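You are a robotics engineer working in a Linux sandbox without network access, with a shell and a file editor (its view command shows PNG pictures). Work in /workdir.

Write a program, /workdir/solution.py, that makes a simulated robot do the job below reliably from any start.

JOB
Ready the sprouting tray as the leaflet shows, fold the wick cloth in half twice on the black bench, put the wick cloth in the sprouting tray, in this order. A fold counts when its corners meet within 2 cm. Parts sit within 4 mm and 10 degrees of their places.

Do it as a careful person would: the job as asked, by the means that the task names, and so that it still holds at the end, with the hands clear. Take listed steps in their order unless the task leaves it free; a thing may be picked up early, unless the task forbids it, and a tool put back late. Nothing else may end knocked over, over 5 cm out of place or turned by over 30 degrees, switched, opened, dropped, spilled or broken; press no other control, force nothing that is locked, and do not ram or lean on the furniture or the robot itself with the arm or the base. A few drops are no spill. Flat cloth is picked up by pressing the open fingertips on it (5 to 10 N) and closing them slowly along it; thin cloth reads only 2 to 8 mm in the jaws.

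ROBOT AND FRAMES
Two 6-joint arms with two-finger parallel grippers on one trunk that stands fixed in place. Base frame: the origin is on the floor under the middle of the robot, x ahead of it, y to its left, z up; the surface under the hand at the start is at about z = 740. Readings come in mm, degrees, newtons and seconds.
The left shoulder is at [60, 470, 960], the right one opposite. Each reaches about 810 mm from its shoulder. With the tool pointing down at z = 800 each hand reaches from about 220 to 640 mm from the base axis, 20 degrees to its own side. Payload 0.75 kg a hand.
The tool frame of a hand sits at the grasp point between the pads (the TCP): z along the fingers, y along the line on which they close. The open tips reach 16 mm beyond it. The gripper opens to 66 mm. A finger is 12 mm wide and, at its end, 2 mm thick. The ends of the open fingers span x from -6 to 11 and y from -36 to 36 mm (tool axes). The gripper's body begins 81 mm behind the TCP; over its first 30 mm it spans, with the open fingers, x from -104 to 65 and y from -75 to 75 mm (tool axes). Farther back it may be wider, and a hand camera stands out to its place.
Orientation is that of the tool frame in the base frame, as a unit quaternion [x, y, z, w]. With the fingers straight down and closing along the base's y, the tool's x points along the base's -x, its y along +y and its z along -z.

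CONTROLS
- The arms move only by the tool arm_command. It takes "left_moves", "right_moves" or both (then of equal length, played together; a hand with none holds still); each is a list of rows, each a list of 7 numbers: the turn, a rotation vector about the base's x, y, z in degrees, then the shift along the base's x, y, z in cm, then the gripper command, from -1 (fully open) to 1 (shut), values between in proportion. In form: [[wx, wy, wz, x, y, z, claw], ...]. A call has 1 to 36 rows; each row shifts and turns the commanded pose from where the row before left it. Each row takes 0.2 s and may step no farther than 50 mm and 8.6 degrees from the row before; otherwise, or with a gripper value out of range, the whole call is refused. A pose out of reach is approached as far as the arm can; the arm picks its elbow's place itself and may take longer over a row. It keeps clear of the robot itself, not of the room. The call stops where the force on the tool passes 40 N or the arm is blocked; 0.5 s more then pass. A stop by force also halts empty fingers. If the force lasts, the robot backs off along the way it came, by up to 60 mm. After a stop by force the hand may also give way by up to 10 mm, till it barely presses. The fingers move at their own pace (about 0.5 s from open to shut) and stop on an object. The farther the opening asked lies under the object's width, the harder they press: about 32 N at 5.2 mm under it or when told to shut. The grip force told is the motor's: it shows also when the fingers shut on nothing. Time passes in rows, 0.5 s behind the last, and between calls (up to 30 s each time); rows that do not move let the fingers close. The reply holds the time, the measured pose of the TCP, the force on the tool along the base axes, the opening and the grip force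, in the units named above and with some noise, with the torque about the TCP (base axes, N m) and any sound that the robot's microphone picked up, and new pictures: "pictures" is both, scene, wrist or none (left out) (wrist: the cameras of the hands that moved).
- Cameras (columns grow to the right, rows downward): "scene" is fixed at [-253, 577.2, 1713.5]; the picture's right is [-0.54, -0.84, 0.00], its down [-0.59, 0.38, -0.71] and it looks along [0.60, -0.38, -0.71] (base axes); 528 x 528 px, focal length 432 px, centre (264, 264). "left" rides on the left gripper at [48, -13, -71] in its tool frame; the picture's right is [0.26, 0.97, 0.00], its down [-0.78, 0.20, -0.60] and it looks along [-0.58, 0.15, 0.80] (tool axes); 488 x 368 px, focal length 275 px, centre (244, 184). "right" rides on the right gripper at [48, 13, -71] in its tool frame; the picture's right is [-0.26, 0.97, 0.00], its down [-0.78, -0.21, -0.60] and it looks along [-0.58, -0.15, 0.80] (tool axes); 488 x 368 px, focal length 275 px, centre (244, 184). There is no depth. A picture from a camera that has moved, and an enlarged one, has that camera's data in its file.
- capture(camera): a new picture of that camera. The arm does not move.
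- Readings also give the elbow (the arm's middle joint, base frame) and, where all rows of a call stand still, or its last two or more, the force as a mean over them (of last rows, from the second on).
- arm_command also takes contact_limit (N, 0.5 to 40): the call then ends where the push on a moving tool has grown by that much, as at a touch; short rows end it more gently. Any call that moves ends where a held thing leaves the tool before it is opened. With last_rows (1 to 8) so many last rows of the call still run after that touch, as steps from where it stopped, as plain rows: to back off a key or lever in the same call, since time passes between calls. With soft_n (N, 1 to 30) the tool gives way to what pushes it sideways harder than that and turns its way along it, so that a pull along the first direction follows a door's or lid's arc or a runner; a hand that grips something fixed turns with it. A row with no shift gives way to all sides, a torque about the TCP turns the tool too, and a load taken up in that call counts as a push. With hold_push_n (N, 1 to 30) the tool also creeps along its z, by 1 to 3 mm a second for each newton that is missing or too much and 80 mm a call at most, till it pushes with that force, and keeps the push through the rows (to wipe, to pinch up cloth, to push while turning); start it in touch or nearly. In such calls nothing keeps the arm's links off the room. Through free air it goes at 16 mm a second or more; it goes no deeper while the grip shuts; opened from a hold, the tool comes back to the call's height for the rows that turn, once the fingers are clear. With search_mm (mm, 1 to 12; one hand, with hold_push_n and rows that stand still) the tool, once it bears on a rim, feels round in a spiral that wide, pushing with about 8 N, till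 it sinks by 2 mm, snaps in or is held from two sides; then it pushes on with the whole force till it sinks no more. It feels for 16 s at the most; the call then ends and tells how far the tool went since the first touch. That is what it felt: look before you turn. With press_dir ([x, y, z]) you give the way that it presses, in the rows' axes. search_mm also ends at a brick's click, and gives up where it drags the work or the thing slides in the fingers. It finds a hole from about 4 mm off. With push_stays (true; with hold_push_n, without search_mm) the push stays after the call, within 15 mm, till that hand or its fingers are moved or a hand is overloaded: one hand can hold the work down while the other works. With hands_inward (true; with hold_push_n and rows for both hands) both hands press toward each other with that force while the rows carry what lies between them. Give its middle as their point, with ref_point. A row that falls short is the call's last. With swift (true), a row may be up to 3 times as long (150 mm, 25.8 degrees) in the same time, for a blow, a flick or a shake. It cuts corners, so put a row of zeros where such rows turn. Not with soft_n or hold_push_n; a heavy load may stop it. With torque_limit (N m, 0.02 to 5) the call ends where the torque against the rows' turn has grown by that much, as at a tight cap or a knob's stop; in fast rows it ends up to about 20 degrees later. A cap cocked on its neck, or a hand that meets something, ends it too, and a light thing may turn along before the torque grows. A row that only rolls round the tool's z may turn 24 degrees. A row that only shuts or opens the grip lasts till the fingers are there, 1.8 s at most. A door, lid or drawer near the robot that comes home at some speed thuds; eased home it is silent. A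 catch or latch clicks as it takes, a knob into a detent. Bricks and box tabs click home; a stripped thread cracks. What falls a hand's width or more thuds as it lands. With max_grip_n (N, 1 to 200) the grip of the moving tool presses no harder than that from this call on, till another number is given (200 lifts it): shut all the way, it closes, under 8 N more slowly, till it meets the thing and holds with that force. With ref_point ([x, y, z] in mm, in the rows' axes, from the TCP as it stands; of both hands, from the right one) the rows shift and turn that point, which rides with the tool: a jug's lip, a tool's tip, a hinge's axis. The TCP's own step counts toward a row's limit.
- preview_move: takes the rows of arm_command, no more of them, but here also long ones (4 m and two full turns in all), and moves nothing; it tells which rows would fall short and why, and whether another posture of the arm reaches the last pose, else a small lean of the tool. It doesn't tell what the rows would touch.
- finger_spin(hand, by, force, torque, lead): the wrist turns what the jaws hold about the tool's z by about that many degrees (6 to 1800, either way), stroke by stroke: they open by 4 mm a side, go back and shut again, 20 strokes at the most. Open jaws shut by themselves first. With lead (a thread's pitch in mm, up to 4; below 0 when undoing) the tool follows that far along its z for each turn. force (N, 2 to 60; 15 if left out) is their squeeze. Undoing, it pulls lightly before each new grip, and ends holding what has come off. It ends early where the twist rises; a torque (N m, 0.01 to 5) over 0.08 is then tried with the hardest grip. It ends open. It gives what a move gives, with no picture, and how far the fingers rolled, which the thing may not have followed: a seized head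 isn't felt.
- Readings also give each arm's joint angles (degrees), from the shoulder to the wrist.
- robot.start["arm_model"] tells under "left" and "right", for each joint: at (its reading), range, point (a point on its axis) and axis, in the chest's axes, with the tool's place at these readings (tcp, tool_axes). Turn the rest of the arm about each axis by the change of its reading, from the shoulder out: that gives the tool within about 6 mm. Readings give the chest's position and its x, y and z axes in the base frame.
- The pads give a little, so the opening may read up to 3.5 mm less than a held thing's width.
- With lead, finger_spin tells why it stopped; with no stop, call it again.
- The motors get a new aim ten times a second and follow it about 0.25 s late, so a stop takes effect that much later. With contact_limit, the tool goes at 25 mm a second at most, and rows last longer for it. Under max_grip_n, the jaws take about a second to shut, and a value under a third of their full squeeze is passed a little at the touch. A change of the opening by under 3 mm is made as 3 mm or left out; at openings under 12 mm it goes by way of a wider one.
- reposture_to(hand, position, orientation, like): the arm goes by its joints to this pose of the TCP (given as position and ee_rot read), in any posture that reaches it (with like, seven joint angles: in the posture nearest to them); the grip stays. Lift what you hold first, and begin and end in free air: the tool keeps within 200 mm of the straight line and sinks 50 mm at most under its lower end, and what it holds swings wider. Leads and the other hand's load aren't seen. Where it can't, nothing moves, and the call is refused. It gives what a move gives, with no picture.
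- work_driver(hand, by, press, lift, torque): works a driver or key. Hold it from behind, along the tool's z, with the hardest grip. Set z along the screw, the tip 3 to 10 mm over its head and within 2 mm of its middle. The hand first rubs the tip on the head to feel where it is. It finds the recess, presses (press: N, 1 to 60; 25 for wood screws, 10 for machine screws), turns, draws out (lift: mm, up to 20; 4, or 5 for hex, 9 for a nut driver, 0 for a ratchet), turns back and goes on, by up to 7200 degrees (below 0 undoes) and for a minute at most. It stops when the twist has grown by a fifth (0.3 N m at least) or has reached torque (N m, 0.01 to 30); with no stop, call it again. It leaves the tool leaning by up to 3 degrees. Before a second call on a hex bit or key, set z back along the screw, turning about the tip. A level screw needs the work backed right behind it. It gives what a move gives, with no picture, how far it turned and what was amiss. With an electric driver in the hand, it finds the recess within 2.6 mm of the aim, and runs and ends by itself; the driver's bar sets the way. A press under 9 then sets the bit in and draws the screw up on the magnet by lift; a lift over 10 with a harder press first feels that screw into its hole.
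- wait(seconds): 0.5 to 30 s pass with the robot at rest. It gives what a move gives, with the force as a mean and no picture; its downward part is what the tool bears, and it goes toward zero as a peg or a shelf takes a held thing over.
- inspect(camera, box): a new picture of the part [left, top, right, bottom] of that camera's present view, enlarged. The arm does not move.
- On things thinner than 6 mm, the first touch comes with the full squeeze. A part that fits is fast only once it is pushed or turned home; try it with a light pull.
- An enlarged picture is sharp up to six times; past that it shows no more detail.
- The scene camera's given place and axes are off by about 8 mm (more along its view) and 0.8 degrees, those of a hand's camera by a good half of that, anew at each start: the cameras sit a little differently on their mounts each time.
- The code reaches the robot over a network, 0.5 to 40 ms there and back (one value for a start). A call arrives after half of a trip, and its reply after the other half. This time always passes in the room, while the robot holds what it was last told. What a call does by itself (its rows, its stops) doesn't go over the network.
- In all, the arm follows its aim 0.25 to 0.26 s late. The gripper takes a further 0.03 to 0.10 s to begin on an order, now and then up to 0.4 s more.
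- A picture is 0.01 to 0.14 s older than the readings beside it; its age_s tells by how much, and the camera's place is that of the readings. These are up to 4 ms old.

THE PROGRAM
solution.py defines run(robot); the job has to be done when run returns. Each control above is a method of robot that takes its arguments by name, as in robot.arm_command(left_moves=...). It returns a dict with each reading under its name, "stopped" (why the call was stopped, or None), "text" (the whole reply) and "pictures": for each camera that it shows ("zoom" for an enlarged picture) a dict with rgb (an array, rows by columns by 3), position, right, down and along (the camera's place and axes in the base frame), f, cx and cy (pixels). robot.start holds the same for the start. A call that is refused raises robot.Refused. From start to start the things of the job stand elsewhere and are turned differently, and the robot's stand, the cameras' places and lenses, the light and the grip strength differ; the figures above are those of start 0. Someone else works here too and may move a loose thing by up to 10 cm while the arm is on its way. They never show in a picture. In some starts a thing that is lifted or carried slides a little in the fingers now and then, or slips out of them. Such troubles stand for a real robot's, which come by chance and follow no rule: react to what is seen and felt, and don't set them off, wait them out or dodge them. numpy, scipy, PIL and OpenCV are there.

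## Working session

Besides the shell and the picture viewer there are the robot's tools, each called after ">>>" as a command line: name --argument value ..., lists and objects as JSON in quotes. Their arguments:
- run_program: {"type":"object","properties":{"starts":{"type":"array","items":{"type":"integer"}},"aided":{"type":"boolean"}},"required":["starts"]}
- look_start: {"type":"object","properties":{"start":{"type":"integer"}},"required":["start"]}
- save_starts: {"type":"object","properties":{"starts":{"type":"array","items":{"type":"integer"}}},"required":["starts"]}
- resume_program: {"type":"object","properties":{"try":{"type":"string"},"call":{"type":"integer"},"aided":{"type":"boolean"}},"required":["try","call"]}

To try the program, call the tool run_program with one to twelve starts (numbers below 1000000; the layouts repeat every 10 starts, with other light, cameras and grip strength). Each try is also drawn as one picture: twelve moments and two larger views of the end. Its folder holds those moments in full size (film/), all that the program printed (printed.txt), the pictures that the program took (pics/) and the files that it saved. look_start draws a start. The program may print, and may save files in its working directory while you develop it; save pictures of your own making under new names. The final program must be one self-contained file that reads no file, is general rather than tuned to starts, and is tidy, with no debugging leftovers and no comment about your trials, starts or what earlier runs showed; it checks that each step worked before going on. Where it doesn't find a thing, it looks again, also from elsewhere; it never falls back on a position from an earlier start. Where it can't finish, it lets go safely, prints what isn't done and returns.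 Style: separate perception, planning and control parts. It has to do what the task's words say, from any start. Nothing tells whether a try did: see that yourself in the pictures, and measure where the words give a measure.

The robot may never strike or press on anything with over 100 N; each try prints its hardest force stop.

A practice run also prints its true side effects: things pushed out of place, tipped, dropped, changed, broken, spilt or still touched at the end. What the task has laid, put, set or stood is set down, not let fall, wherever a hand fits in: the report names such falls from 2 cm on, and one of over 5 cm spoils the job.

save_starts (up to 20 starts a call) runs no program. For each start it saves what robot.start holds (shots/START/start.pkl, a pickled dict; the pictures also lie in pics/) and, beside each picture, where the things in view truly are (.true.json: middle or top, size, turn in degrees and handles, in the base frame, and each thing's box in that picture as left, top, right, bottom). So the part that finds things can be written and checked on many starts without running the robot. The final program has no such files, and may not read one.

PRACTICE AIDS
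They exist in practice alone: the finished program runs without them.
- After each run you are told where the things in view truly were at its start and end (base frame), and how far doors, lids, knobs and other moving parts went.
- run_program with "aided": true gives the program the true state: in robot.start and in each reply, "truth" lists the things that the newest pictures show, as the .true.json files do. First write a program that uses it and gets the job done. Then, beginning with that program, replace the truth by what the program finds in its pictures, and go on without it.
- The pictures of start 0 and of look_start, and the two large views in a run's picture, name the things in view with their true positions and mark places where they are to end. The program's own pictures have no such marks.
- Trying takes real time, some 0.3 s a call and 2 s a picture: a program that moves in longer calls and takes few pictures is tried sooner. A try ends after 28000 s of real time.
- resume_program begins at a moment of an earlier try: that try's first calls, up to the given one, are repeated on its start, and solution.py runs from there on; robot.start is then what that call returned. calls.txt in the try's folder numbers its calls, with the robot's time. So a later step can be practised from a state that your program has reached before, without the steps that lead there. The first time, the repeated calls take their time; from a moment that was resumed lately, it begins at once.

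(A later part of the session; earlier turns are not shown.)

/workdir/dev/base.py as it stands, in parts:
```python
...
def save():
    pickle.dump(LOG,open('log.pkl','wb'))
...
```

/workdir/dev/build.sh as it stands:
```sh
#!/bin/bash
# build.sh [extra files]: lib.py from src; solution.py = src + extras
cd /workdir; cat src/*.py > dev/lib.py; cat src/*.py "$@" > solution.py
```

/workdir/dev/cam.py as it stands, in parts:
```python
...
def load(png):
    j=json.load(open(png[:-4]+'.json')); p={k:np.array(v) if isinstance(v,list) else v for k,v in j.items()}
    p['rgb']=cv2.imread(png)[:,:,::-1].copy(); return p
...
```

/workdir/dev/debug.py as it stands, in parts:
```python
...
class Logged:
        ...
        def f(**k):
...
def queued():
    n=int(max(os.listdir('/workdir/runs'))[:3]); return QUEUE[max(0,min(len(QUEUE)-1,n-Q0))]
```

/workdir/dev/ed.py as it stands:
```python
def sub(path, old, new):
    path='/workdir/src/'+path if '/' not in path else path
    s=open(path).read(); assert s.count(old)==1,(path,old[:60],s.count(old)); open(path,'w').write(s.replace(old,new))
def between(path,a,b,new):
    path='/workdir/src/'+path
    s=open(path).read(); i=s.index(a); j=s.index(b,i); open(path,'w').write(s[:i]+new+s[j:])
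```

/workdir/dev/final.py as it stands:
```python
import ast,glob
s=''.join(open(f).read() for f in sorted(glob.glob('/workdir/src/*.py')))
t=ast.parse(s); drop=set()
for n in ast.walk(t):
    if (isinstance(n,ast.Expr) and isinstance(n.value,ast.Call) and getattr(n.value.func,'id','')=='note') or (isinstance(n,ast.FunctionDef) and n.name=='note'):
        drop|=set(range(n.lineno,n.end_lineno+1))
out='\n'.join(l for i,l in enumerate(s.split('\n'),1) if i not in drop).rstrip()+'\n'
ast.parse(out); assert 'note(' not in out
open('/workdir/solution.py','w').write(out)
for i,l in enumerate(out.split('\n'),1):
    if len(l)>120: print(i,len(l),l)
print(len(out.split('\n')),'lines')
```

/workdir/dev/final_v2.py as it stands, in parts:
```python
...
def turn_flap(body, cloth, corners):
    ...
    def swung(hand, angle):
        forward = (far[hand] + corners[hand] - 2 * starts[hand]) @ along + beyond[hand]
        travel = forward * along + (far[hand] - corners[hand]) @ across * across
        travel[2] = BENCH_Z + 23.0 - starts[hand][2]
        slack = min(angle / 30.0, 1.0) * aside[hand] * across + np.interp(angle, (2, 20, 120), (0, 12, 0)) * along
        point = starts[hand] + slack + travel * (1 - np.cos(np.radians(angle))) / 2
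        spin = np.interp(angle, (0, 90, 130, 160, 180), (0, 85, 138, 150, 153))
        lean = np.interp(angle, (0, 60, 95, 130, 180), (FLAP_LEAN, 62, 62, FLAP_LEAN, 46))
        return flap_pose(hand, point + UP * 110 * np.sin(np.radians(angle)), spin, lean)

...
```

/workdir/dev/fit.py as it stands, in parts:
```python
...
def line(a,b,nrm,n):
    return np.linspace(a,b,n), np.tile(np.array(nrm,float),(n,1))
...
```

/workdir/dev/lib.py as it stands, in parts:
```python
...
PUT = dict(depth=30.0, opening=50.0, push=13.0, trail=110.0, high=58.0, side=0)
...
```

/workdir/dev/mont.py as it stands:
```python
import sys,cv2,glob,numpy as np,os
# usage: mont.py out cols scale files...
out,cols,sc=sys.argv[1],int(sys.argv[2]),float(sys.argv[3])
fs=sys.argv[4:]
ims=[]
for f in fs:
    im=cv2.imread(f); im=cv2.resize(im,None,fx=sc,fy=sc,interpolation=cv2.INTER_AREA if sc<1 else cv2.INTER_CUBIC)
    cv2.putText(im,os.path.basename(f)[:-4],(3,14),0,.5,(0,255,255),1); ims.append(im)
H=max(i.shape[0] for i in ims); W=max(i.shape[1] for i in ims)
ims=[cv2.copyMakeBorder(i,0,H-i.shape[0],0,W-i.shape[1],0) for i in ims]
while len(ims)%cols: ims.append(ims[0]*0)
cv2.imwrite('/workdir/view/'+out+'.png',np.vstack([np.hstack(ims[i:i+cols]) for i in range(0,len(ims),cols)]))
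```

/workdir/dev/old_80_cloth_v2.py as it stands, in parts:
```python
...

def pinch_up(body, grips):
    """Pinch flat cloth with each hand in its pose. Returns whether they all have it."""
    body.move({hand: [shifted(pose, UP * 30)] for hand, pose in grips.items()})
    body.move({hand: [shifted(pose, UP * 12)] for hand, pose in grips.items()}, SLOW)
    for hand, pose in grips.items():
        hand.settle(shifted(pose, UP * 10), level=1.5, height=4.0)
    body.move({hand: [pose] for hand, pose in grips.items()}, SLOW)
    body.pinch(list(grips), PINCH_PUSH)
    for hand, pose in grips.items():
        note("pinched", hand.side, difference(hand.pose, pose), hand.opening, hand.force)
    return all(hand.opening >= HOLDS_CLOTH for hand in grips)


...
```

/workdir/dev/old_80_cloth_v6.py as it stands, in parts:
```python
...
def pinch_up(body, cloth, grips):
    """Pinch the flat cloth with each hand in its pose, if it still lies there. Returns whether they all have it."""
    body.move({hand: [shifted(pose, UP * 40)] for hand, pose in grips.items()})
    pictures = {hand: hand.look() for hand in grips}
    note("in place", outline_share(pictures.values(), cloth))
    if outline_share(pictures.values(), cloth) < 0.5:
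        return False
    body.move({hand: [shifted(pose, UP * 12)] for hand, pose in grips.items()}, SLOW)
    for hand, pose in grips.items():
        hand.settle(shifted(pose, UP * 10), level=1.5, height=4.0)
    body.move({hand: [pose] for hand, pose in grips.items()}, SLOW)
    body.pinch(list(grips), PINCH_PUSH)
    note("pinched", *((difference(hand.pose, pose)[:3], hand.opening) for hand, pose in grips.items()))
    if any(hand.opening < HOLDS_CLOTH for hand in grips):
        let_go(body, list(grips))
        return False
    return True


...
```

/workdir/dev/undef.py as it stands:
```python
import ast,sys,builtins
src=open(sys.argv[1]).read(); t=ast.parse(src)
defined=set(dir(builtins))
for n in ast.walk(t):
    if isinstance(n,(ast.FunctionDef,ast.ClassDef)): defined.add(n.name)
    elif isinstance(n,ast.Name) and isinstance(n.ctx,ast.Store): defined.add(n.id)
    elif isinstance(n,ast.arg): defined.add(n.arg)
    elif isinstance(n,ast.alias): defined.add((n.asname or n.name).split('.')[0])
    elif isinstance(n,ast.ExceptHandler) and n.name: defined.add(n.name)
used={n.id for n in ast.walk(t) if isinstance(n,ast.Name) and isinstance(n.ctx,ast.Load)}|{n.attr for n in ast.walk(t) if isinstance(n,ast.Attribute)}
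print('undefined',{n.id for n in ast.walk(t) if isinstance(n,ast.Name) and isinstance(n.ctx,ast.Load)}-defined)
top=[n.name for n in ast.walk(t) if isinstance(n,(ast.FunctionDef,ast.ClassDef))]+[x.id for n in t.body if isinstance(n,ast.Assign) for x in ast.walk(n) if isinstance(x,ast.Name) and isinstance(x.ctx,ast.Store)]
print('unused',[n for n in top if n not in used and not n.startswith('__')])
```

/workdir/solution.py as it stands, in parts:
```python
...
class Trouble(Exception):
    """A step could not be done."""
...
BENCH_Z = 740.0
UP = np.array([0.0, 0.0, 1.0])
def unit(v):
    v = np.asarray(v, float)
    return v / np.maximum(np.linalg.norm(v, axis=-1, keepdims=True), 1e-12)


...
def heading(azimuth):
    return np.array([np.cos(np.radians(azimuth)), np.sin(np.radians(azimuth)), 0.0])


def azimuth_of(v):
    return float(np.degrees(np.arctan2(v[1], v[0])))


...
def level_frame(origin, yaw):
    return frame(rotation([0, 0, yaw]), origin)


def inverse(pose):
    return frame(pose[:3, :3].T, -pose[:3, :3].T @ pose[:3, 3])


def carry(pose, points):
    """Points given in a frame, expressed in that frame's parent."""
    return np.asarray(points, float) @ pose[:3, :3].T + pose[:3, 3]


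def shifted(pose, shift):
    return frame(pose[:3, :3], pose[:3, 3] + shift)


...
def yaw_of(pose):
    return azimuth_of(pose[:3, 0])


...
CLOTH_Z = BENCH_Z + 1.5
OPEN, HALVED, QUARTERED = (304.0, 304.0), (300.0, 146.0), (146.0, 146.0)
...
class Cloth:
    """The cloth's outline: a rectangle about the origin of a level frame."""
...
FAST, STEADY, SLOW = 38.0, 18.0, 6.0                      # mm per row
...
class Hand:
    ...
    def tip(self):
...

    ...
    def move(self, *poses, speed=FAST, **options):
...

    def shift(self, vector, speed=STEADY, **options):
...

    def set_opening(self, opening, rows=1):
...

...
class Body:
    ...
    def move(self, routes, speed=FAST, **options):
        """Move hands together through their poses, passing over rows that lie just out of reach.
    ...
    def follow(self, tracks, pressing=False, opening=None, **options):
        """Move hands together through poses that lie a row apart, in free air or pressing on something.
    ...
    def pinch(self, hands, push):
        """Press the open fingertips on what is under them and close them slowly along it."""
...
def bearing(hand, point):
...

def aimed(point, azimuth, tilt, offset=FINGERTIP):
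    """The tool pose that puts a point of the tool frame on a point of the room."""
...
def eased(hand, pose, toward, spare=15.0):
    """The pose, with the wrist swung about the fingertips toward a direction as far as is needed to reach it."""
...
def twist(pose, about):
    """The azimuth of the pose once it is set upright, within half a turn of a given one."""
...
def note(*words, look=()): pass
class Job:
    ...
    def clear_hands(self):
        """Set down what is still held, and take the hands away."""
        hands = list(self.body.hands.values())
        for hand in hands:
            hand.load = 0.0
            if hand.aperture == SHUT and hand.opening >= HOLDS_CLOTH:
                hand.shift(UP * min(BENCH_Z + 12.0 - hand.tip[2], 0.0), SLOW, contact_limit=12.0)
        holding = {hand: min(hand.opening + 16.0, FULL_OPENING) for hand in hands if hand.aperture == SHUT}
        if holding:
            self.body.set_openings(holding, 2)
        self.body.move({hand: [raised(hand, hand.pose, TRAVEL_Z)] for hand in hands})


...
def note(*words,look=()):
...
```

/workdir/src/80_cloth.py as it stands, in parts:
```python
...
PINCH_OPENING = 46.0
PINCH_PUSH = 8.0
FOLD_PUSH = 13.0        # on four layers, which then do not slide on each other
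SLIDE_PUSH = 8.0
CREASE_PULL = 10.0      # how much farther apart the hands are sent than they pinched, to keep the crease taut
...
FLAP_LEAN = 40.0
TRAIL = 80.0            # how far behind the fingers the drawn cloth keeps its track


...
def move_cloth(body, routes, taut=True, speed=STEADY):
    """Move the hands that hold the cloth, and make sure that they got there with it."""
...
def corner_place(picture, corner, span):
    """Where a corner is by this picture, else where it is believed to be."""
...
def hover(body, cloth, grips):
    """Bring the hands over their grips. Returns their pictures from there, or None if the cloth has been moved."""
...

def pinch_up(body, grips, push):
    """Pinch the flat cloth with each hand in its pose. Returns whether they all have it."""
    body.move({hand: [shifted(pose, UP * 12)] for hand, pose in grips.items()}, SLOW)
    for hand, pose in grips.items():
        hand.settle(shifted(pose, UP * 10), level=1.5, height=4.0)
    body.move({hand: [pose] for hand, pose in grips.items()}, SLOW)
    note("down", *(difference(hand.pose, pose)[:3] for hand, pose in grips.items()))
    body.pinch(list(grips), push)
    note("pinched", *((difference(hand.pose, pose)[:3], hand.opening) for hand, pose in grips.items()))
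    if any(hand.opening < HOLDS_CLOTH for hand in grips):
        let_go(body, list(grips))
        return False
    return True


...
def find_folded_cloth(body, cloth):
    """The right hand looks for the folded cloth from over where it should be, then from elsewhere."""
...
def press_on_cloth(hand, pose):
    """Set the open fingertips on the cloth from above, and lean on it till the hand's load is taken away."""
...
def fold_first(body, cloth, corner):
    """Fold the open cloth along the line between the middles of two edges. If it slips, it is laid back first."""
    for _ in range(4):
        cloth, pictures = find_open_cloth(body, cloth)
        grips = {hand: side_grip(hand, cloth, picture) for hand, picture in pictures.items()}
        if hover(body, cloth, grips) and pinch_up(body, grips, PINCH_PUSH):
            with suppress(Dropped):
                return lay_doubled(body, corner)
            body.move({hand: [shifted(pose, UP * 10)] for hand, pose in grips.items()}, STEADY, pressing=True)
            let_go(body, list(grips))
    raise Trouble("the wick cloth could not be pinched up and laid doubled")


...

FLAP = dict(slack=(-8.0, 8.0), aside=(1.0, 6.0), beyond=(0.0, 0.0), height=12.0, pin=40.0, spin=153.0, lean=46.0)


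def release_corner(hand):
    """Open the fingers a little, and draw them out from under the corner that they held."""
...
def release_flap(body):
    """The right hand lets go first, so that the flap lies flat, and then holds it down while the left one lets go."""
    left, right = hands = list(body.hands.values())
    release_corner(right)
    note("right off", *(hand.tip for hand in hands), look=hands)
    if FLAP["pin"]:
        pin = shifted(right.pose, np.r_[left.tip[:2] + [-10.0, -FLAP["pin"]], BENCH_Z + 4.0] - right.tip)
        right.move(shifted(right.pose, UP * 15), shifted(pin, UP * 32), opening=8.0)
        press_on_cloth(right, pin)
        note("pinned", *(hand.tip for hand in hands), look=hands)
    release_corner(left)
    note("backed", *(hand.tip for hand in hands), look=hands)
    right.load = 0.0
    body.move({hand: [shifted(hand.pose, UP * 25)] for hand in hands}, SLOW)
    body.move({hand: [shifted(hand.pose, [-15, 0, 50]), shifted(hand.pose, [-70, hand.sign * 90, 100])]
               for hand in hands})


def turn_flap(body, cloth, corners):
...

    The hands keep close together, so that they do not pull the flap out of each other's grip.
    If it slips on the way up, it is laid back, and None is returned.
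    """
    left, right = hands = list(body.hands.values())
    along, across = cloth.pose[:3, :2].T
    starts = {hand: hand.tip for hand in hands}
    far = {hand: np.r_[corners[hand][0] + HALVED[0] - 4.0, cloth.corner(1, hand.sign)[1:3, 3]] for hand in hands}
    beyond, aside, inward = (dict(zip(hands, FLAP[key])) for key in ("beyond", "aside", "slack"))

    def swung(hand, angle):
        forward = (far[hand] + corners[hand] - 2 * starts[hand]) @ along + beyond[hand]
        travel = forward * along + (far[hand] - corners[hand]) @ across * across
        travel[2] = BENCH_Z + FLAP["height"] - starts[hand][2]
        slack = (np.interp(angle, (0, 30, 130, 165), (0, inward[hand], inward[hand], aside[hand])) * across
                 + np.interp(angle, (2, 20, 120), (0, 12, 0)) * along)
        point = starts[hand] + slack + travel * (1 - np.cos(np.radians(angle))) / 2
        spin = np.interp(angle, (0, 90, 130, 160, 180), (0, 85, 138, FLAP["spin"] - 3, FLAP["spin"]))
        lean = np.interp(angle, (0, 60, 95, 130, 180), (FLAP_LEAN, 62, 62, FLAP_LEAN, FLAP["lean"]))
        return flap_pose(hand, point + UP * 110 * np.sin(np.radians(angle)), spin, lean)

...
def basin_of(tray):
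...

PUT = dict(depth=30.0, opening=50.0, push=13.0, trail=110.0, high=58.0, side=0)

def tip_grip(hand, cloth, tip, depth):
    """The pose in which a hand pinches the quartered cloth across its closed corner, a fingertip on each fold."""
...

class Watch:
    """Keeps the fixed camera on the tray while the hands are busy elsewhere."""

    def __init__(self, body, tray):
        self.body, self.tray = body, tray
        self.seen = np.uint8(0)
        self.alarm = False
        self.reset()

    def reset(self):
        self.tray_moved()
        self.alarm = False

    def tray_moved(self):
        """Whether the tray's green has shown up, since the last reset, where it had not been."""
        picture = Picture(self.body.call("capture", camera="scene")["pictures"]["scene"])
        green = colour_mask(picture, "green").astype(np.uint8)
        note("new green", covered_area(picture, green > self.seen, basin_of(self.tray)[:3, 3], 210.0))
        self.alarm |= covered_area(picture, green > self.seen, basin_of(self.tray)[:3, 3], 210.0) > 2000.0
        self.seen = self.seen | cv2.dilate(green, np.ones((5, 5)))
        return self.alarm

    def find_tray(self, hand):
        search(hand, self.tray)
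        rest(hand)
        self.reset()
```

```bash
cd /workdir; for n in 133 134; do cat runs/$n*/printed.txt; grep -v TRUE runs/$n*/notes.txt | cut -c1-150 | sed 's/array//g'; done; python3 dev/shift.py 133; python3 dev/mont.py a 4 0.9 $(ls runs/133*/pics/*right.png | tail -4) $(ls runs/134*/pics/*right.png | tail -4)
```

```text
{'depth': 23.0, 'opening': 56.0, 'push': 13.0, 'trail': 110.0, 'high': 58.0, 'side': 0}
[127 0s] == put
[129 197s] folded [484.9 -38.3 741.5] -0.87 0.97
[130 197s] new green 0.00
[130 197s] laid [-71.9 359.4] 10.54
[132 199s] in place 0.88
[132 199s]   corner [ 410.8 -110.1  741.5] [ 413.7 -104.9  741.5]
[134 203s] down [ 1.7 -0.8 -0.1]
[136 212s] pinched (([-3.8,  1.9, -1.2]), 6.9)
[137 212s] held [426.4 -86.9 742.3]
[140 222s] moved [ 1.   4.8  4.8  1.2  2.4 -0.1]
[141 222s] gate [ 529.  -240.2  806.7] 3.10
[142 222s] new green 0.00
[143 227s] moved [-1.3  4.1  6.5 -0.2 -1.1  0.7]
[144 227s] gate [ 437.7 -454.8  757.5] 3.10
[148 234s] folded [ 475.1 -396.2  741.5] 21.27 0.97
[149 234s] new green 0.00
[149 234s] laid [-10.7   6.6] 32.67
[149 234s] == done put 
{'depth': 36.0, 'opening': 64.0, 'push': 13.0, 'trail': 110.0, 'high': 58.0, 'side': 0}
[127 0s] == put
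[129 197s] folded [484.9 -38.3 741.5] -0.87 0.97
[130 197s] new green 0.00
[130 197s] laid [-71.9 359.4] 10.54
[132 199s] in place 0.89
[132 199s]   corner [ 410.8 -110.1  741.5] [ 414.  -106.7  741.5]
[134 203s] down [ 0.6 -0.3 -0.3]
[136 207s] pinched (([-3.3,  1.1, -1.5]), 3.5)
[137 207s] held [436.4 -80.5 742. ]
[140 216s] moved [ 0.2  0.8  2.5  0.9  1.9 -0.5]
[141 216s] gate [ 528.3 -244.3  804.5] 3.10
[142 216s] new green 0.00
[143 221s] moved [-1.1  5.   6.8 -0.1 -0.8  0.7]
[144 221s] gate [ 437.8 -453.8  757.8] 3.10
[148 228s] folded [ 470.  -403.8  741.5] 25.03 0.80
[149 228s] new green 0.00
[149 228s] laid [-14.2  -1.9] 36.43
[149 228s] == done put 
133_start32
   folded  yaw    6 along [ 2. -5. -0.  3.] across [ 4. -1. -1. -2.] z [21.  1.  2. 10.] spread 9
   held    yaw    5 along [ 4. -8. -2.  5.] across [ 6. -2. -2. -2.] z [7. 1. 2. 1.] spread 14
   gate    yaw   62 along [ 5. -8. -3.  6.] across [ 8. -3. -4. -1.] z [1. 0. 1. 2.] spread 17
   gate    yaw   16 along [-2. -3.  2.  4.] across [11. -5. -5. -1.] z [26.  5.  6.  8.] spread 16
   folded  yaw   18 along [-1. -4.  1.  4.] across [11. -5. -5. -0.] z [24.  5.  6.  9.] spread 16
134_start32
   folded  yaw    6 along [ 2. -5. -0.  3.] across [ 4. -1. -1. -2.] z [21.  1.  2. 10.] spread 9
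   held    yaw   17 along [  7. -12.  -2.   7.] across [ 4. -1. -1. -2.] z [8. 1. 1. 1.] spread 20
   gate    yaw   63 along [  7. -14.  -2.   9.] across [ 4.  1. -1. -3.] z [1. 1. 1. 1.] spread 24
   gate    yaw   24 along [  8. -18.  -2.  11.] across [ 5. -4.  2. -3.] z [6. 4. 5. 5.] spread 29
   folded  yaw   31 along [  8. -18.  -1.  11.] across [ 5. -2.  2. -5.] z [6. 4. 5. 5.] spread 29
```

View /workdir/view/a.png

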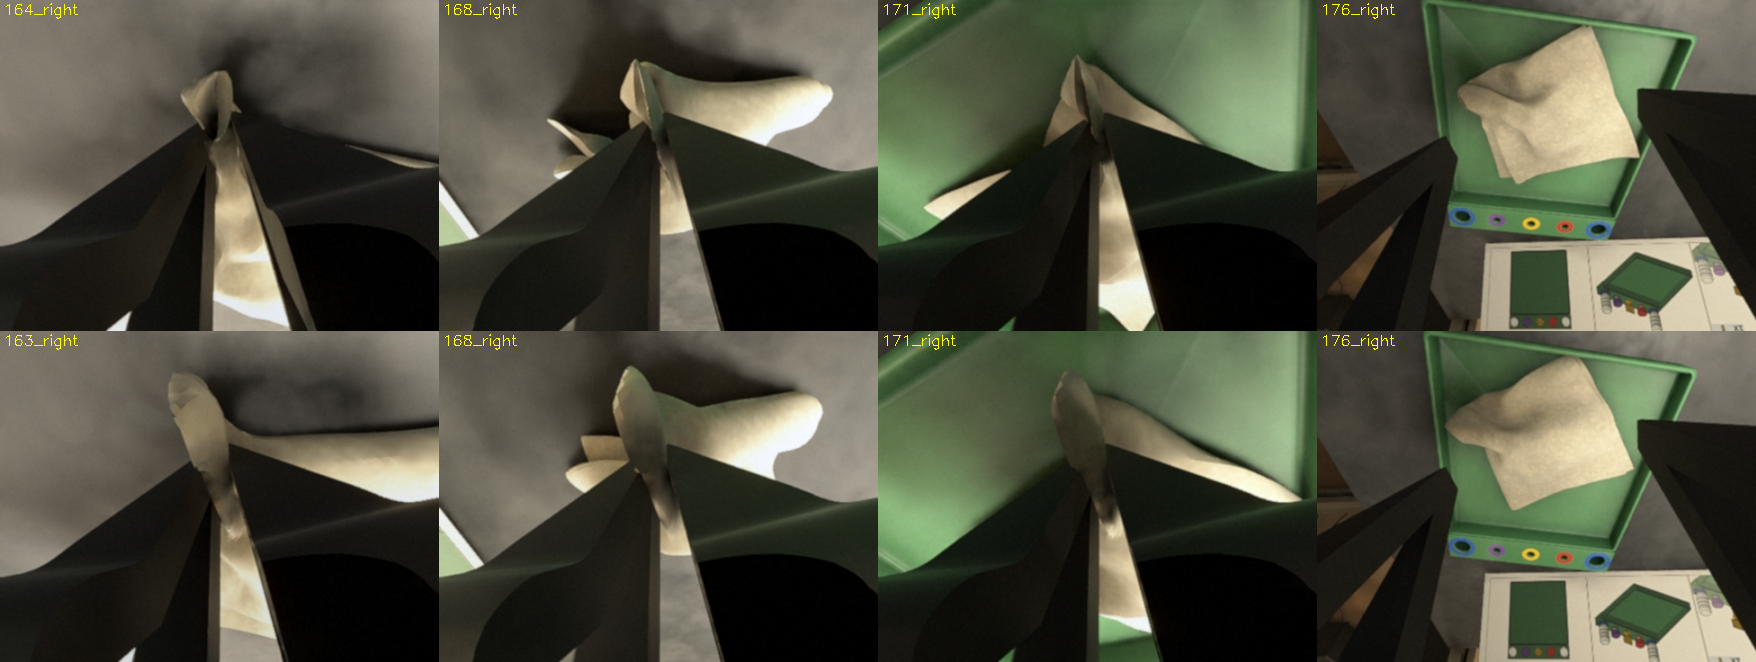

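```bash
cd /workdir && cat > dev/cfg.py <<'E'
RESUME=('131_start32','second'); PLAN=['put']; FILM=False
Q0=135; QUEUE=[dict(depth=27.,opening=34.,push=9.),dict(depth=36.,opening=34.,push=9.)]
PUT.update(queued()); print(PUT)
E
dev/build.sh dev/debug.py dev/cfg.py
```

```text
(no output)
```

>>> resume_program --try "131_start32" --call 127 --aided true

```text
start 32: the program ran to its end; ended at 232 s after 22 calls; force stops 0; side effects: none; picture: runs/135_start32/film.png
truly, at the start (base frame, mm): sprouting tray middle [506.0, -405.0, 753.0], turned -101.0 degrees; drip feeder middle [607.0, 220.0, 789.0], turned -91.0 degrees; dial thermometer middle [415.0, 224.0, 769.0], turned -91.0 degrees; name stake middle [511.0, 222.0, 774.0], turned -91.0 degrees; moisture meter middle [463.0, 223.0, 769.0], turned -91.0 degrees; drip feeder middle [559.0, 221.0, 789.0], turned -91.0 degrees; wick cloth middle [486.0, -56.0, 740.0], its own corners [[325.0, 97.0, 741.0], [333.0, -206.0, 741.0], [637.0, -203.0, 741.0], [629.0, 99.0, 741.0]], 100% lying open; black bench top [615.0, -95.0, 740.0], turned -90.0 degrees; sprouting tray top [485.0, -401.0, 744.0], turned -101.0 degrees; leaflet middle [778.0, -296.0, 873.0], turned -90.0 degrees; socket block middle [511.0, 222.0, 753.0], turned -91.0 degrees
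truly, at the end (base frame, mm): sprouting tray middle [506.0, -405.0, 753.0], turned -101.0 degrees; drip feeder middle [615.0, 322.0, 789.0], turned -89.0 degrees; dial thermometer middle [423.0, 318.0, 769.0], turned -89.0 degrees; drip feeder middle [567.0, 321.0, 789.0], turned -89.0 degrees; wick cloth middle [478.0, -391.0, 748.0], its own corners [[521.0, -301.0, 751.0], [525.0, -301.0, 748.0], [525.0, -303.0, 749.0], [528.0, -307.0, 748.0]], 27% lying open; black bench top [615.0, -95.0, 740.0], turned -90.0 degrees; sprouting tray top [485.0, -401.0, 744.0], turned -101.0 degrees; socket block middle [519.0, 320.0, 753.0], turned -89.0 degrees; leaflet middle [778.0, -296.0, 873.0], turned -90.0 degrees
{'depth': 27.0, 'opening': 34.0, 'push': 9.0, 'trail': 110.0, 'high': 58.0, 'side': 0}
```

>>> resume_program --try "131_start32" --call 127 --aided true

```text
start 32: the program ran to its end; ended at 237 s after 23 calls; force stops 0; side effects: none; picture: runs/136_start32/film.png
truly, at the start (base frame, mm): sprouting tray middle [506.0, -405.0, 753.0], turned -101.0 degrees; drip feeder middle [607.0, 220.0, 789.0], turned -91.0 degrees; dial thermometer middle [415.0, 224.0, 769.0], turned -91.0 degrees; name stake middle [511.0, 222.0, 774.0], turned -91.0 degrees; moisture meter middle [463.0, 223.0, 769.0], turned -91.0 degrees; drip feeder middle [559.0, 221.0, 789.0], turned -91.0 degrees; wick cloth middle [486.0, -56.0, 740.0], its own corners [[325.0, 97.0, 741.0], [333.0, -206.0, 741.0], [637.0, -203.0, 741.0], [629.0, 99.0, 741.0]], 100% lying open; black bench top [615.0, -95.0, 740.0], turned -90.0 degrees; sprouting tray top [485.0, -401.0, 744.0], turned -101.0 degrees; leaflet middle [778.0, -296.0, 873.0], turned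 -90.0 degrees; socket block middle [511.0, 222.0, 753.0], turned -91.0 degrees
truly, at the end (base frame, mm): sprouting tray middle [506.0, -405.0, 753.0], turned -101.0 degrees; drip feeder middle [615.0, 322.0, 789.0], turned -89.0 degrees; dial thermometer middle [423.0, 318.0, 769.0], turned -89.0 degrees; drip feeder middle [567.0, 321.0, 789.0], turned -89.0 degrees; wick cloth middle [480.0, -391.0, 748.0], its own corners [[508.0, -303.0, 753.0], [522.0, -301.0, 758.0], [521.0, -301.0, 760.0], [524.0, -309.0, 751.0]], 28% lying open; black bench top [615.0, -95.0, 740.0], turned -90.0 degrees; sprouting tray top [485.0, -401.0, 744.0], turned -101.0 degrees; socket block middle [519.0, 320.0, 753.0], turned -89.0 degrees; leaflet middle [778.0, -296.0, 873.0], turned -90.0 degrees
{'depth': 36.0, 'opening': 34.0, 'push': 9.0, 'trail': 110.0, 'high': 58.0, 'side': 0}
```

```bash
cd /workdir; for n in 135 136; do cat runs/$n*/printed.txt; grep -v TRUE runs/$n*/notes.txt | cut -c1-150 | sed 's/array//g'; done; python3 dev/shift.py 135; python3 dev/mont.py a 4 0.9 $(ls runs/135*/pics/*right.png | tail -4) $(ls runs/136*/pics/*right.png | tail -4)
```

```text
{'depth': 27.0, 'opening': 34.0, 'push': 9.0, 'trail': 110.0, 'high': 58.0, 'side': 0}
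[127 0s] == put
[129 197s] folded [484.9 -38.3 741.5] -0.87 0.97
[130 197s] new green 0.00
[130 197s] laid [-71.9 359.4] 10.54
[132 199s] in place 0.82
[132 199s]   corner [ 410.8 -110.1  741.5] [ 413.9 -105.7  741.5]
[134 203s] down [0.8 0.2 1. ]
[136 210s] pinched (([-3.1,  1.4, -1.3]), 4.6)
[137 210s] held [430.1 -85.5 742.2]
[140 220s] moved [-1.1  1.7  2.1  0.6  2.  -0.3]
[141 220s] gate [ 527.  -243.5  804.1] 1.60
[142 220s] new green 0.00
[143 226s] moved [ 1.2  4.   9.  -0.1 -0.7  0.5]
[144 226s] gate [ 440.1 -454.8  760. ] 1.60
[148 232s] folded [ 483.3 -396.3  741.5] 19.43 1.00
[149 232s] new green 0.00
[149 232s] laid [-2.6  8.1] 30.83
[149 232s] == done put 
{'depth': 36.0, 'opening': 34.0, 'push': 9.0, 'trail': 110.0, 'high': 58.0, 'side': 0}
[127 0s] == put
[129 197s] folded [484.9 -38.3 741.5] -0.87 0.97
[130 197s] new green 0.00
[130 197s] laid [-71.9 359.4] 10.54
[132 199s] in place 0.82
[132 199s]   corner [ 410.8 -110.1  741.5] [ 413.6 -107.   741.5]
[135 203s] down [ 0.2 -0.5  2. ]
[137 211s] pinched (([-1.5, -1.1, -1.3]), 2.4)
[138 211s] held [438.  -83.1 742.2]
[141 220s] moved [ 0.4  4.3  7.5  1.4  2.  -0.2]
[142 220s] gate [ 528.5 -240.7  809.4] 1.90
[143 220s] new green 0.00
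[144 226s] moved [ 0.8  4.5  3.3 -0.1 -0.4  0.5]
[145 226s] gate [ 439.7 -454.4  754.3] 2.00
[149 237s] folded [ 486.2 -393.2  741.5] 23.17 1.00
[150 237s] new green 0.00
[150 237s] laid [-0.4 11.7] 34.57
[150 237s] == done put 
135_start32
   folded  yaw    6 along [ 2. -5. -0.  3.] across [ 4. -1. -1. -2.] z [21.  1.  2. 10.] spread 9
   held    yaw    2 along [ 1. -6. -0.  6.] across [ 5. -2. -1. -2.] z [12.  1.  2.  2.] spread 12
   gate    yaw   60 along [ 1. -7. -1.  6.] across [ 3.  0.  0. -4.] z [16.  1.  2.  1.] spread 13
   gate    yaw   16 along [-3.  1.  0.  2.] across [ 3.  2.  0. -5.] z [11.  8.  9.  8.] spread 10
   folded  yaw   21 along [-3.  1.  0.  2.] across [ 3.  2. -0. -5.] z [11.  8.  9.  8.] spread 9
136_start32
   folded  yaw    6 along [ 2. -5. -0.  3.] across [ 4. -1. -1. -2.] z [21.  1.  2. 10.] spread 9
   held    yaw    4 along [ 4. -8. -2.  5.] across [ 6. -2. -2. -2.] z [10.  1.  2.  2.] spread 14
   gate    yaw   63 along [ 4. -8. -2.  6.] across [ 3.  1.  1. -5.] z [7. 1. 2. 1.] spread 15
   gate    yaw   17 along [-9.  3.  3.  4.] across [ 4.  2.  2. -7.] z [14. 19. 20. 11.] spread 17
   folded  yaw   25 along [-10.   4.   3.   2.] across [ 5.  1.  1. -7.] z [13. 18. 20. 11.] spread 17
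```

View /workdir/view/a.png

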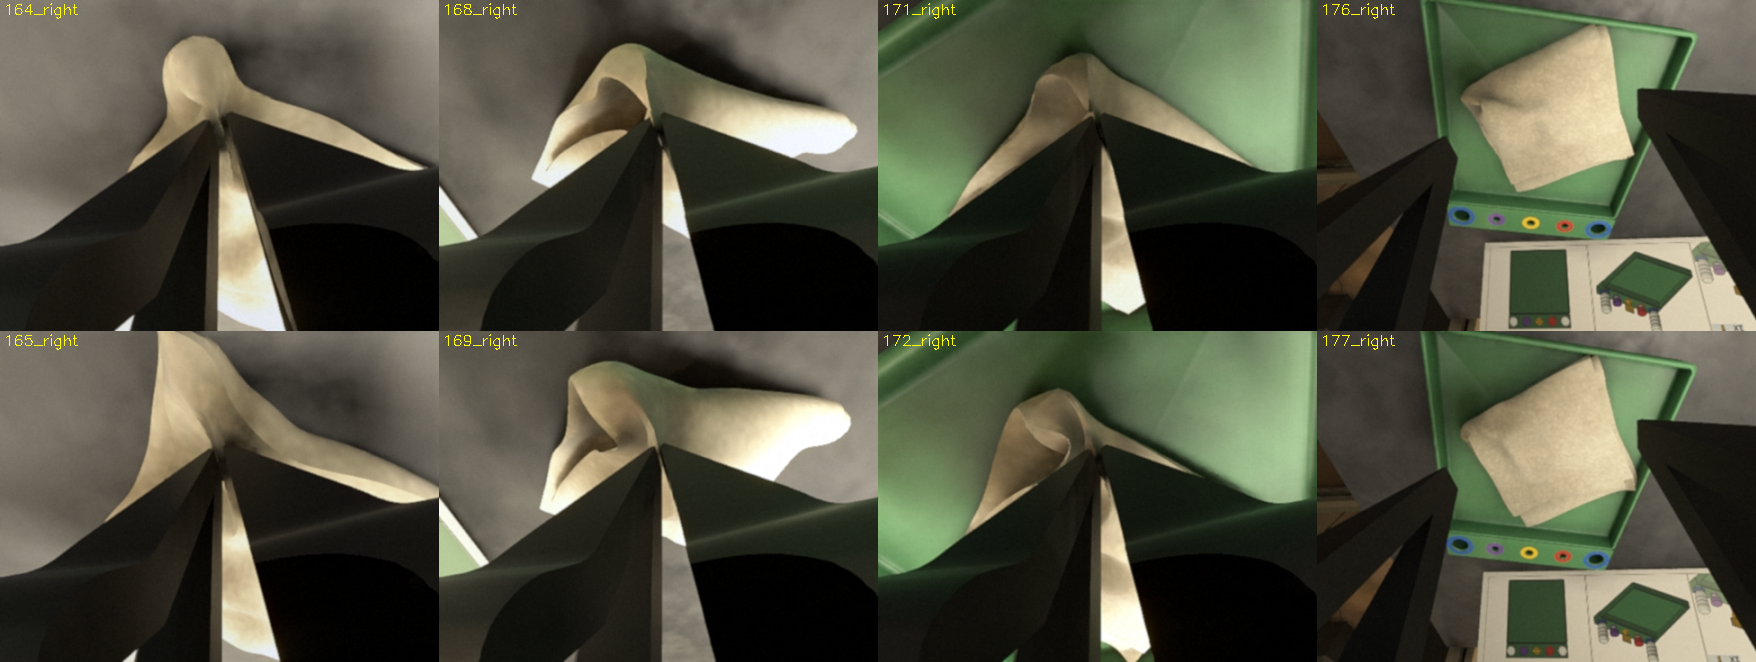

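```bash
cd /workdir/dev && python3 - <<'E'
from ed import *
F='80_cloth.py'
sub(F,'''FOLD_PUSH = 13.0        # on four layers, which then do not slide on each other
''','')
sub(F,'''TRAIL = 80.0            # how far behind the fingers the drawn cloth keeps its track
''','''TIP_BITE = 27.0         # how far from the tip of its closed corner the quartered cloth is pinched
TRAIL = 110.0           # how far behind the fingers the drawn cloth keeps its track
''')
sub(F,'''FLAP = dict(slack=(-8.0, 8.0), aside=(1.0, 6.0), beyond=(0.0, 0.0), height=12.0, pin=40.0, spin=153.0, lean=46.0)


''','')
sub(F,'''    if FLAP["pin"]:
        pin = shifted(right.pose, np.r_[left.tip[:2] + [-10.0, -FLAP["pin"]], BENCH_Z + 4.0] - right.tip)
        right.move(shifted(right.pose, UP * 15), shifted(pin, UP * 32), opening=8.0)
        press_on_cloth(right, pin)
        note("pinned", *(hand.tip for hand in hands), look=hands)
''','''    pin = shifted(right.pose, np.r_[left.tip[:2] + [-10.0, -40.0], BENCH_Z + 4.0] - right.tip)
    right.move(shifted(right.pose, UP * 15), shifted(pin, UP * 32), opening=8.0)
    press_on_cloth(right, pin)
    note("pinned", *(hand.tip for hand in hands), look=hands)
''')
sub(F,'''    beyond, aside, inward = (dict(zip(hands, FLAP[key])) for key in ("beyond", "aside", "slack"))
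''','''    aside = {left: (0.0, -8.0, -8.0, 1.0), right: (0.0, 8.0, 8.0, 6.0)}
''')
sub(F,''' @ along + beyond[hand]
''',''' @ along
''')
sub(F,'BENCH_Z + FLAP["height"]','BENCH_Z + 12.0')
sub(F,'np.interp(angle, (0, 30, 130, 165), (0, inward[hand], inward[hand], aside[hand]))','np.interp(angle, (0, 30, 130, 165), aside[hand])')
sub(F,'FLAP["spin"] - 3, FLAP["spin"]','150, 153')
sub(F,'FLAP["lean"]','46')
between(F,'PUT = dict(','class Watch:','''def tip_grip(hand, cloth, tip):
    """The pose in which a hand pinches the quartered cloth across its closed corner, whose tip is given."""
    azimuth = yaw_of(cloth.corner(-1, -1))
    point = np.r_[tip[:2], CLOTH_Z + 2.0] + TIP_BITE * heading(azimuth)
    return eased(hand, aimed(point, azimuth, 0.0), -heading(bearing(hand, point)), 20.0)


def pinch_closed_corner(hand, cloth, opening):
    """Pinch the quartered cloth where its two folds meet. Returns whether the hand has it.

    The layers can fan out only about this corner, so they stay together when the cloth is drawn by it.
    """
    corner = cloth.corner(-1, -1)
    hand.aperture = 50.0
    pictures = hover(hand.body, cloth, {hand: tip_grip(hand, cloth, corner[:3, 3])})
    if pictures is None:
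        return False
    grip = tip_grip(hand, cloth, corner_place(pictures[0], corner, 20.0))
    hand.set_opening(opening)
    return pinch_up(hand.body, {hand: grip})


def trailing(hand):
    """The level direction from the hand to the cloth that it draws."""
    return heading(twist(hand.pose, 90.0))


def draw_along(hand, points):
    """Draw the held cloth through the points, and turn the hand as the cloth swings round behind it."""
    tail, poses = hand.tip + TRAIL * trailing(hand), []
    for start, end in zip([hand.tip, *points], points):
        for point in np.linspace(start, end, 5)[1:]:
            behind = unit((tail - point) * [1, 1, 0])
            tail = point + TRAIL * behind
            poses.append(eased(hand, aimed(point, azimuth_of(behind), 0.0), [-1, -0.5, 0]))
    move_cloth(hand.body, {hand: poses}, taut=False, speed=2 * SLOW)


def draw_into_basin(hand, basin, tray_moved):
    """Draw the cloth by its corner over the left rim into the basin, but not into a tray that has been moved."""
    hand.body.follow({hand: [hand.pose] * 2})       # with the push off them, the fingers close fully
    hand.shift(UP * 8.0, SLOW)
    start = carry(inverse(basin), hand.tip - 10.0 * trailing(hand))
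    start[2] = max(start[2], 30.0)
    if start[1] > 230.0:
        draw_along(hand, carry(basin, [start, [12.0, 165.0, 58.0]]))
        note("gate", hand.tip, hand.opening, look=[hand])
    if tray_moved():
        hand.shift([0.0, 30.0, CLOTH_Z + 6.0 - hand.tip[2]])
        return
    stages = [stage for stage in ([12, 100, 58], [10, 45, 46], [-14, -20, 24]) if stage[1] < start[1] - 20]
    draw_along(hand, carry(basin, [*stages, [-38.0, -71.0, 7.0]]))
    note("gate", hand.tip, hand.opening, look=[hand])


def put_in_tray(body, cloth, tray, watch):
    """Pinch the quartered cloth by its closed corner, lay it in the tray's basin and see that it lies there."""
    hand = body.hands["right"]
    for attempt in range(6):
        cloth = find_folded_cloth(body, cloth)
        if watch.tray_moved():
            watch.find_tray(hand)
            continue
        miss = carry(inverse(basin_of(tray)), cloth.middle)[:2]
        note("laid", miss, yaw_of(cloth.pose) - yaw_of(basin_of(tray)))
        if np.abs(miss).max() < 32.0:
            return
        if pinch_closed_corner(hand, cloth, 35.0 + 4.0 * attempt):
            note("held", hand.tip, look=[hand])
            with suppress(Dropped):
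                draw_into_basin(hand, basin_of(tray), watch.tray_moved)
            middle = np.r_[hand.tip[:2], CLOTH_Z] + (np.hypot(*QUARTERED) / 2 - TIP_BITE) * trailing(hand)
            cloth = Cloth(level_frame(middle, azimuth_of(trailing(hand)) - 45.0), QUARTERED)
            hand.set_opening(34.0, 3)
            hand.shift(UP * 70.0, 2 * SLOW)
    raise Trouble("the wick cloth does not lie within the tray")


''')
sub(F,'def pinch_up(body, grips, push):','def pinch_up(body, grips):')
sub(F,'body.pinch(list(grips), push)','body.pinch(list(grips), PINCH_PUSH)')
sub(F,'pinch_up(body, grips, PINCH_PUSH)','pinch_up(body, grips)')
sub(F,'PINCH_PUSH = 8.0','PINCH_PUSH = 8.5')
E
cd .. && python3 dev/final.py && python3 dev/undef.py solution.py && cp solution.py dev/final_v3.py && awk 'length>120' solution.py | wc -l && sed -n '/^def release_corner/,/^def fold_second/p' solution.py
```

```text
2187 lines
undefined set()
unused ['run']
0
def release_corner(hand):
    """Open the fingers a little, and draw them out from under the corner that they held."""
    hand.set_opening(12.0)
    hand.move(backed(hand.pose, 14.0), shifted(backed(hand.pose, 30.0), [0, hand.sign * 12.0, 0]), speed=SLOW,
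              opening=24.0)


def release_flap(body):
    """The right hand lets go first, so that the flap lies flat, and then holds it down while the left one lets go."""
    left, right = hands = list(body.hands.values())
    release_corner(right)
    pin = shifted(right.pose, np.r_[left.tip[:2] + [-10.0, -40.0], BENCH_Z + 4.0] - right.tip)
    right.move(shifted(right.pose, UP * 15), shifted(pin, UP * 32), opening=8.0)
    press_on_cloth(right, pin)
    release_corner(left)
    right.load = 0.0
    body.move({hand: [shifted(hand.pose, UP * 25)] for hand in hands}, SLOW)
    body.move({hand: [shifted(hand.pose, [-15, 0, 50]), shifted(hand.pose, [-70, hand.sign * 90, 100])]
               for hand in hands})


def turn_flap(body, cloth, corners):
    """Carry the held end of the halved cloth over onto its other end and let it go. Returns that end's corners.

    The hands keep close together, so that they do not pull the flap out of each other's grip.
    If it slips on the way up, it is laid back, and None is returned.
    """
    left, right = hands = list(body.hands.values())
    along, across = cloth.pose[:3, :2].T
    starts = {hand: hand.tip for hand in hands}
    far = {hand: np.r_[corners[hand][0] + HALVED[0] - 4.0, cloth.corner(1, hand.sign)[1:3, 3]] for hand in hands}
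    aside = {left: (0.0, -8.0, -8.0, 1.0), right: (0.0, 8.0, 8.0, 6.0)}

    def swung(hand, angle):
        forward = (far[hand] + corners[hand] - 2 * starts[hand]) @ along
        travel = forward * along + (far[hand] - corners[hand]) @ across * across
        travel[2] = BENCH_Z + 12.0 - starts[hand][2]
        slack = (np.interp(angle, (0, 30, 130, 165), aside[hand]) * across
                 + np.interp(angle, (2, 20, 120), (0, 12, 0)) * along)
        point = starts[hand] + slack + travel * (1 - np.cos(np.radians(angle))) / 2
        spin = np.interp(angle, (0, 90, 130, 160, 180), (0, 85, 138, 150, 153))
        lean = np.interp(angle, (0, 60, 95, 130, 180), (FLAP_LEAN, 62, 62, FLAP_LEAN, 46))
        return flap_pose(hand, point + UP * 110 * np.sin(np.radians(angle)), spin, lean)

    rising = {hand: [swung(hand, angle) for angle in (2, *range(15, 130, 15), 130)] for hand in hands}
    try:
        move_cloth(body, rising)
    except Dropped:
        reached = int(np.argmin([span(left.pose, pose) for pose in rising[left]]))
        body.move({hand: poses[reached::-1] for hand, poses in rising.items()}, STEADY, pressing=True)
        leave_overhang(body)
        return None
    for hand in hands:
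        picture = hand.look()
        picture.hidden[:] = 0       # the corner lies close beside the shut fingers
        far[hand] = corner_place(picture, level_frame(far[hand], yaw_of(cloth.corner(1, hand.sign))), 32.0)
    try:
        move_cloth(body, {hand: [swung(hand, angle) for angle in (145, 162, 171, 180)] for hand in hands})
    except Dropped:
        body.move({hand: [swung(hand, 180)] for hand in hands}, STEADY, pressing=True)
    release_flap(body)
    return far


def fold_second(body, cloth, bench_edge, side):
```

>>> run_program --starts '[33]'

```text
start 33: the program ran to its end; ended at 404 s after 258 calls; force stops 0; side effects: none; picture: runs/137_start33/film.png
truly, at the start (base frame, mm): sprouting tray middle [488.0, -394.0, 753.0], turned -87.0 degrees; drip feeder middle [664.0, 218.0, 789.0], turned -105.0 degrees; dial thermometer middle [479.0, 269.0, 769.0], turned -105.0 degrees; name stake middle [571.0, 244.0, 774.0], turned -105.0 degrees; moisture meter middle [525.0, 256.0, 769.0], turned -105.0 degrees; drip feeder middle [618.0, 231.0, 789.0], turned -105.0 degrees; wick cloth middle [486.0, -56.0, 740.0], its own corners [[325.0, 97.0, 741.0], [333.0, -206.0, 741.0], [637.0, -203.0, 741.0], [629.0, 99.0, 741.0]], 100% lying open; black bench top [615.0, -95.0, 740.0], turned -90.0 degrees; sprouting tray top [466.0, -395.0, 744.0], turned -87.0 degrees; socket block middle [571.0, 244.0, 753.0], turned -105.0 degrees
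truly, at the end (base frame, mm): sprouting tray middle [488.0, -394.0, 753.0], turned -86.0 degrees; drip feeder middle [591.0, -295.0, 789.0], turned -86.0 degrees; dial thermometer middle [594.0, -341.0, 769.0], turned -86.0 degrees; name stake middle [598.0, -386.0, 774.0], turned -86.0 degrees; moisture meter middle [601.0, -432.0, 769.0], turned -87.0 degrees; drip feeder middle [604.0, -478.0, 789.0], turned -88.0 degrees; wick cloth middle [449.0, -401.0, 749.0], its own corners [[468.0, -298.0, 746.0], [470.0, -304.0, 745.0], [472.0, -305.0, 746.0], [468.0, -311.0, 747.0]], 26% lying open; sprouting tray top [466.0, -396.0, 744.0], turned -86.0 degrees; socket block middle [571.0, 245.0, 753.0], turned -106.0 degrees
```

```bash
cd /workdir; cat > dev/last.sh <<'E'
#!/bin/bash
# last.sh N : montage of the cloth pictures of run N
d=$(ls -d /workdir/runs/$1_* | tail -1); cat $d/printed.txt
python3 /workdir/dev/mont.py a 4 0.8 $(ls $d/pics/*.png | grep -v scene | head -n -3 | tail -8)
E
chmod +x dev/last.sh; dev/last.sh 137
```

```text
(no output)
```

View /workdir/view/a.png

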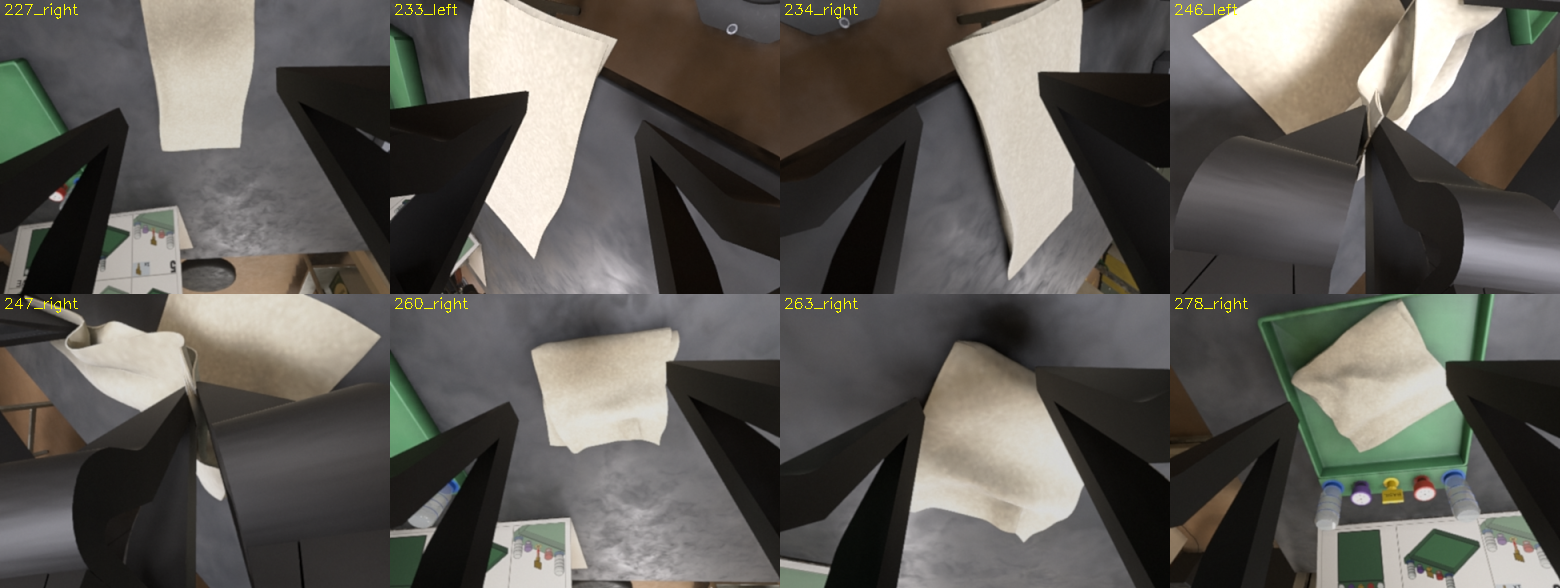

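```bash
cd /workdir && cat > dev/top.py <<'E'
import sys,json,numpy as np,cv2
from PIL import Image
def top(f,c,z=745,h=130,s=2.5):
    d=json.load(open(f.replace('.png','.json'))); im=np.array(Image.open(f).convert('RGB'))
    P,R,D,A=(np.array(d[k],float) for k in('position','right','down','along'))
    n=int(2*h*s); u=np.arange(n)/s-h; Y,X=np.meshgrid(c[1]-u,c[0]-u)
    Q=np.dstack([X,Y,np.full_like(X,z)])-P; w=Q@A
    o=cv2.remap(im,(d['cx']+d['f']*(Q@R)/w).astype(np.float32),(d['cy']+d['f']*(Q@D)/w).astype(np.float32),cv2.INTER_CUBIC)
    o=((o/255.)**1.8*255).astype(np.uint8); cv2.line(o,(10,n-10),(10+int(20*s),n-10),(255,0,0),3); cv2.putText(o,f.split('/')[-3]+' '+f.split('/')[-1],(5,15),0,.5,(255,255,0)); return o
def centre(f):
    d=json.load(open(f.replace('.png','.json'))); im=np.array(Image.open(f).convert('RGB')).astype(float)
    m=((im.min(-1)>115)&(im[...,0]>im[...,1]-8)).astype(np.uint8); m[250:]=0; m=cv2.erode(m,np.ones((7,7))); n,l,st,ce=cv2.connectedComponentsWithStats(m); k=1+st[1:,4].argmax(); u,v=ce[k]
    P,R,D,A=(np.array(d[k],float) for k in('position','right','down','along')); r=A+R*(u-d['cx'])/d['f']+D*(v-d['cy'])/d['f']; return P+r*(745-P[2])/r[2]
ims=[top(f,centre(f)+[8,0,0]) for f in sys.argv[1:]]
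while len(ims)%2: ims.append(ims[0]*0)
Image.fromarray(np.vstack([np.hstack(ims[i:i+2]) for i in range(0,len(ims),2)])).save('/workdir/view/a.png')
E
python3 dev/top.py runs/137_start33/pics/{260,278}_right.png runs/135_start32/pics/{154,176}_right.png
```

```text
Traceback (most recent call last):
  File "/workdir/dev/top.py", line 14, in <module>
    ims=[top(f,centre(f)+[8,0,0]) for f in sys.argv[1:]]
               ~~~~~~^^^
  File "/workdir/dev/top.py", line 11, in centre
    d=json.load(open(f.replace('.png','.json'))); im=np.array(Image.open(f).convert('RGB')).astype(float)
                ~~~~^^^^^^^^^^^^^^^^^^^^^^^^^^^
FileNotFoundError: [Errno 2] No such file or directory: 'runs/135_start32/pics/154_right.json'
```

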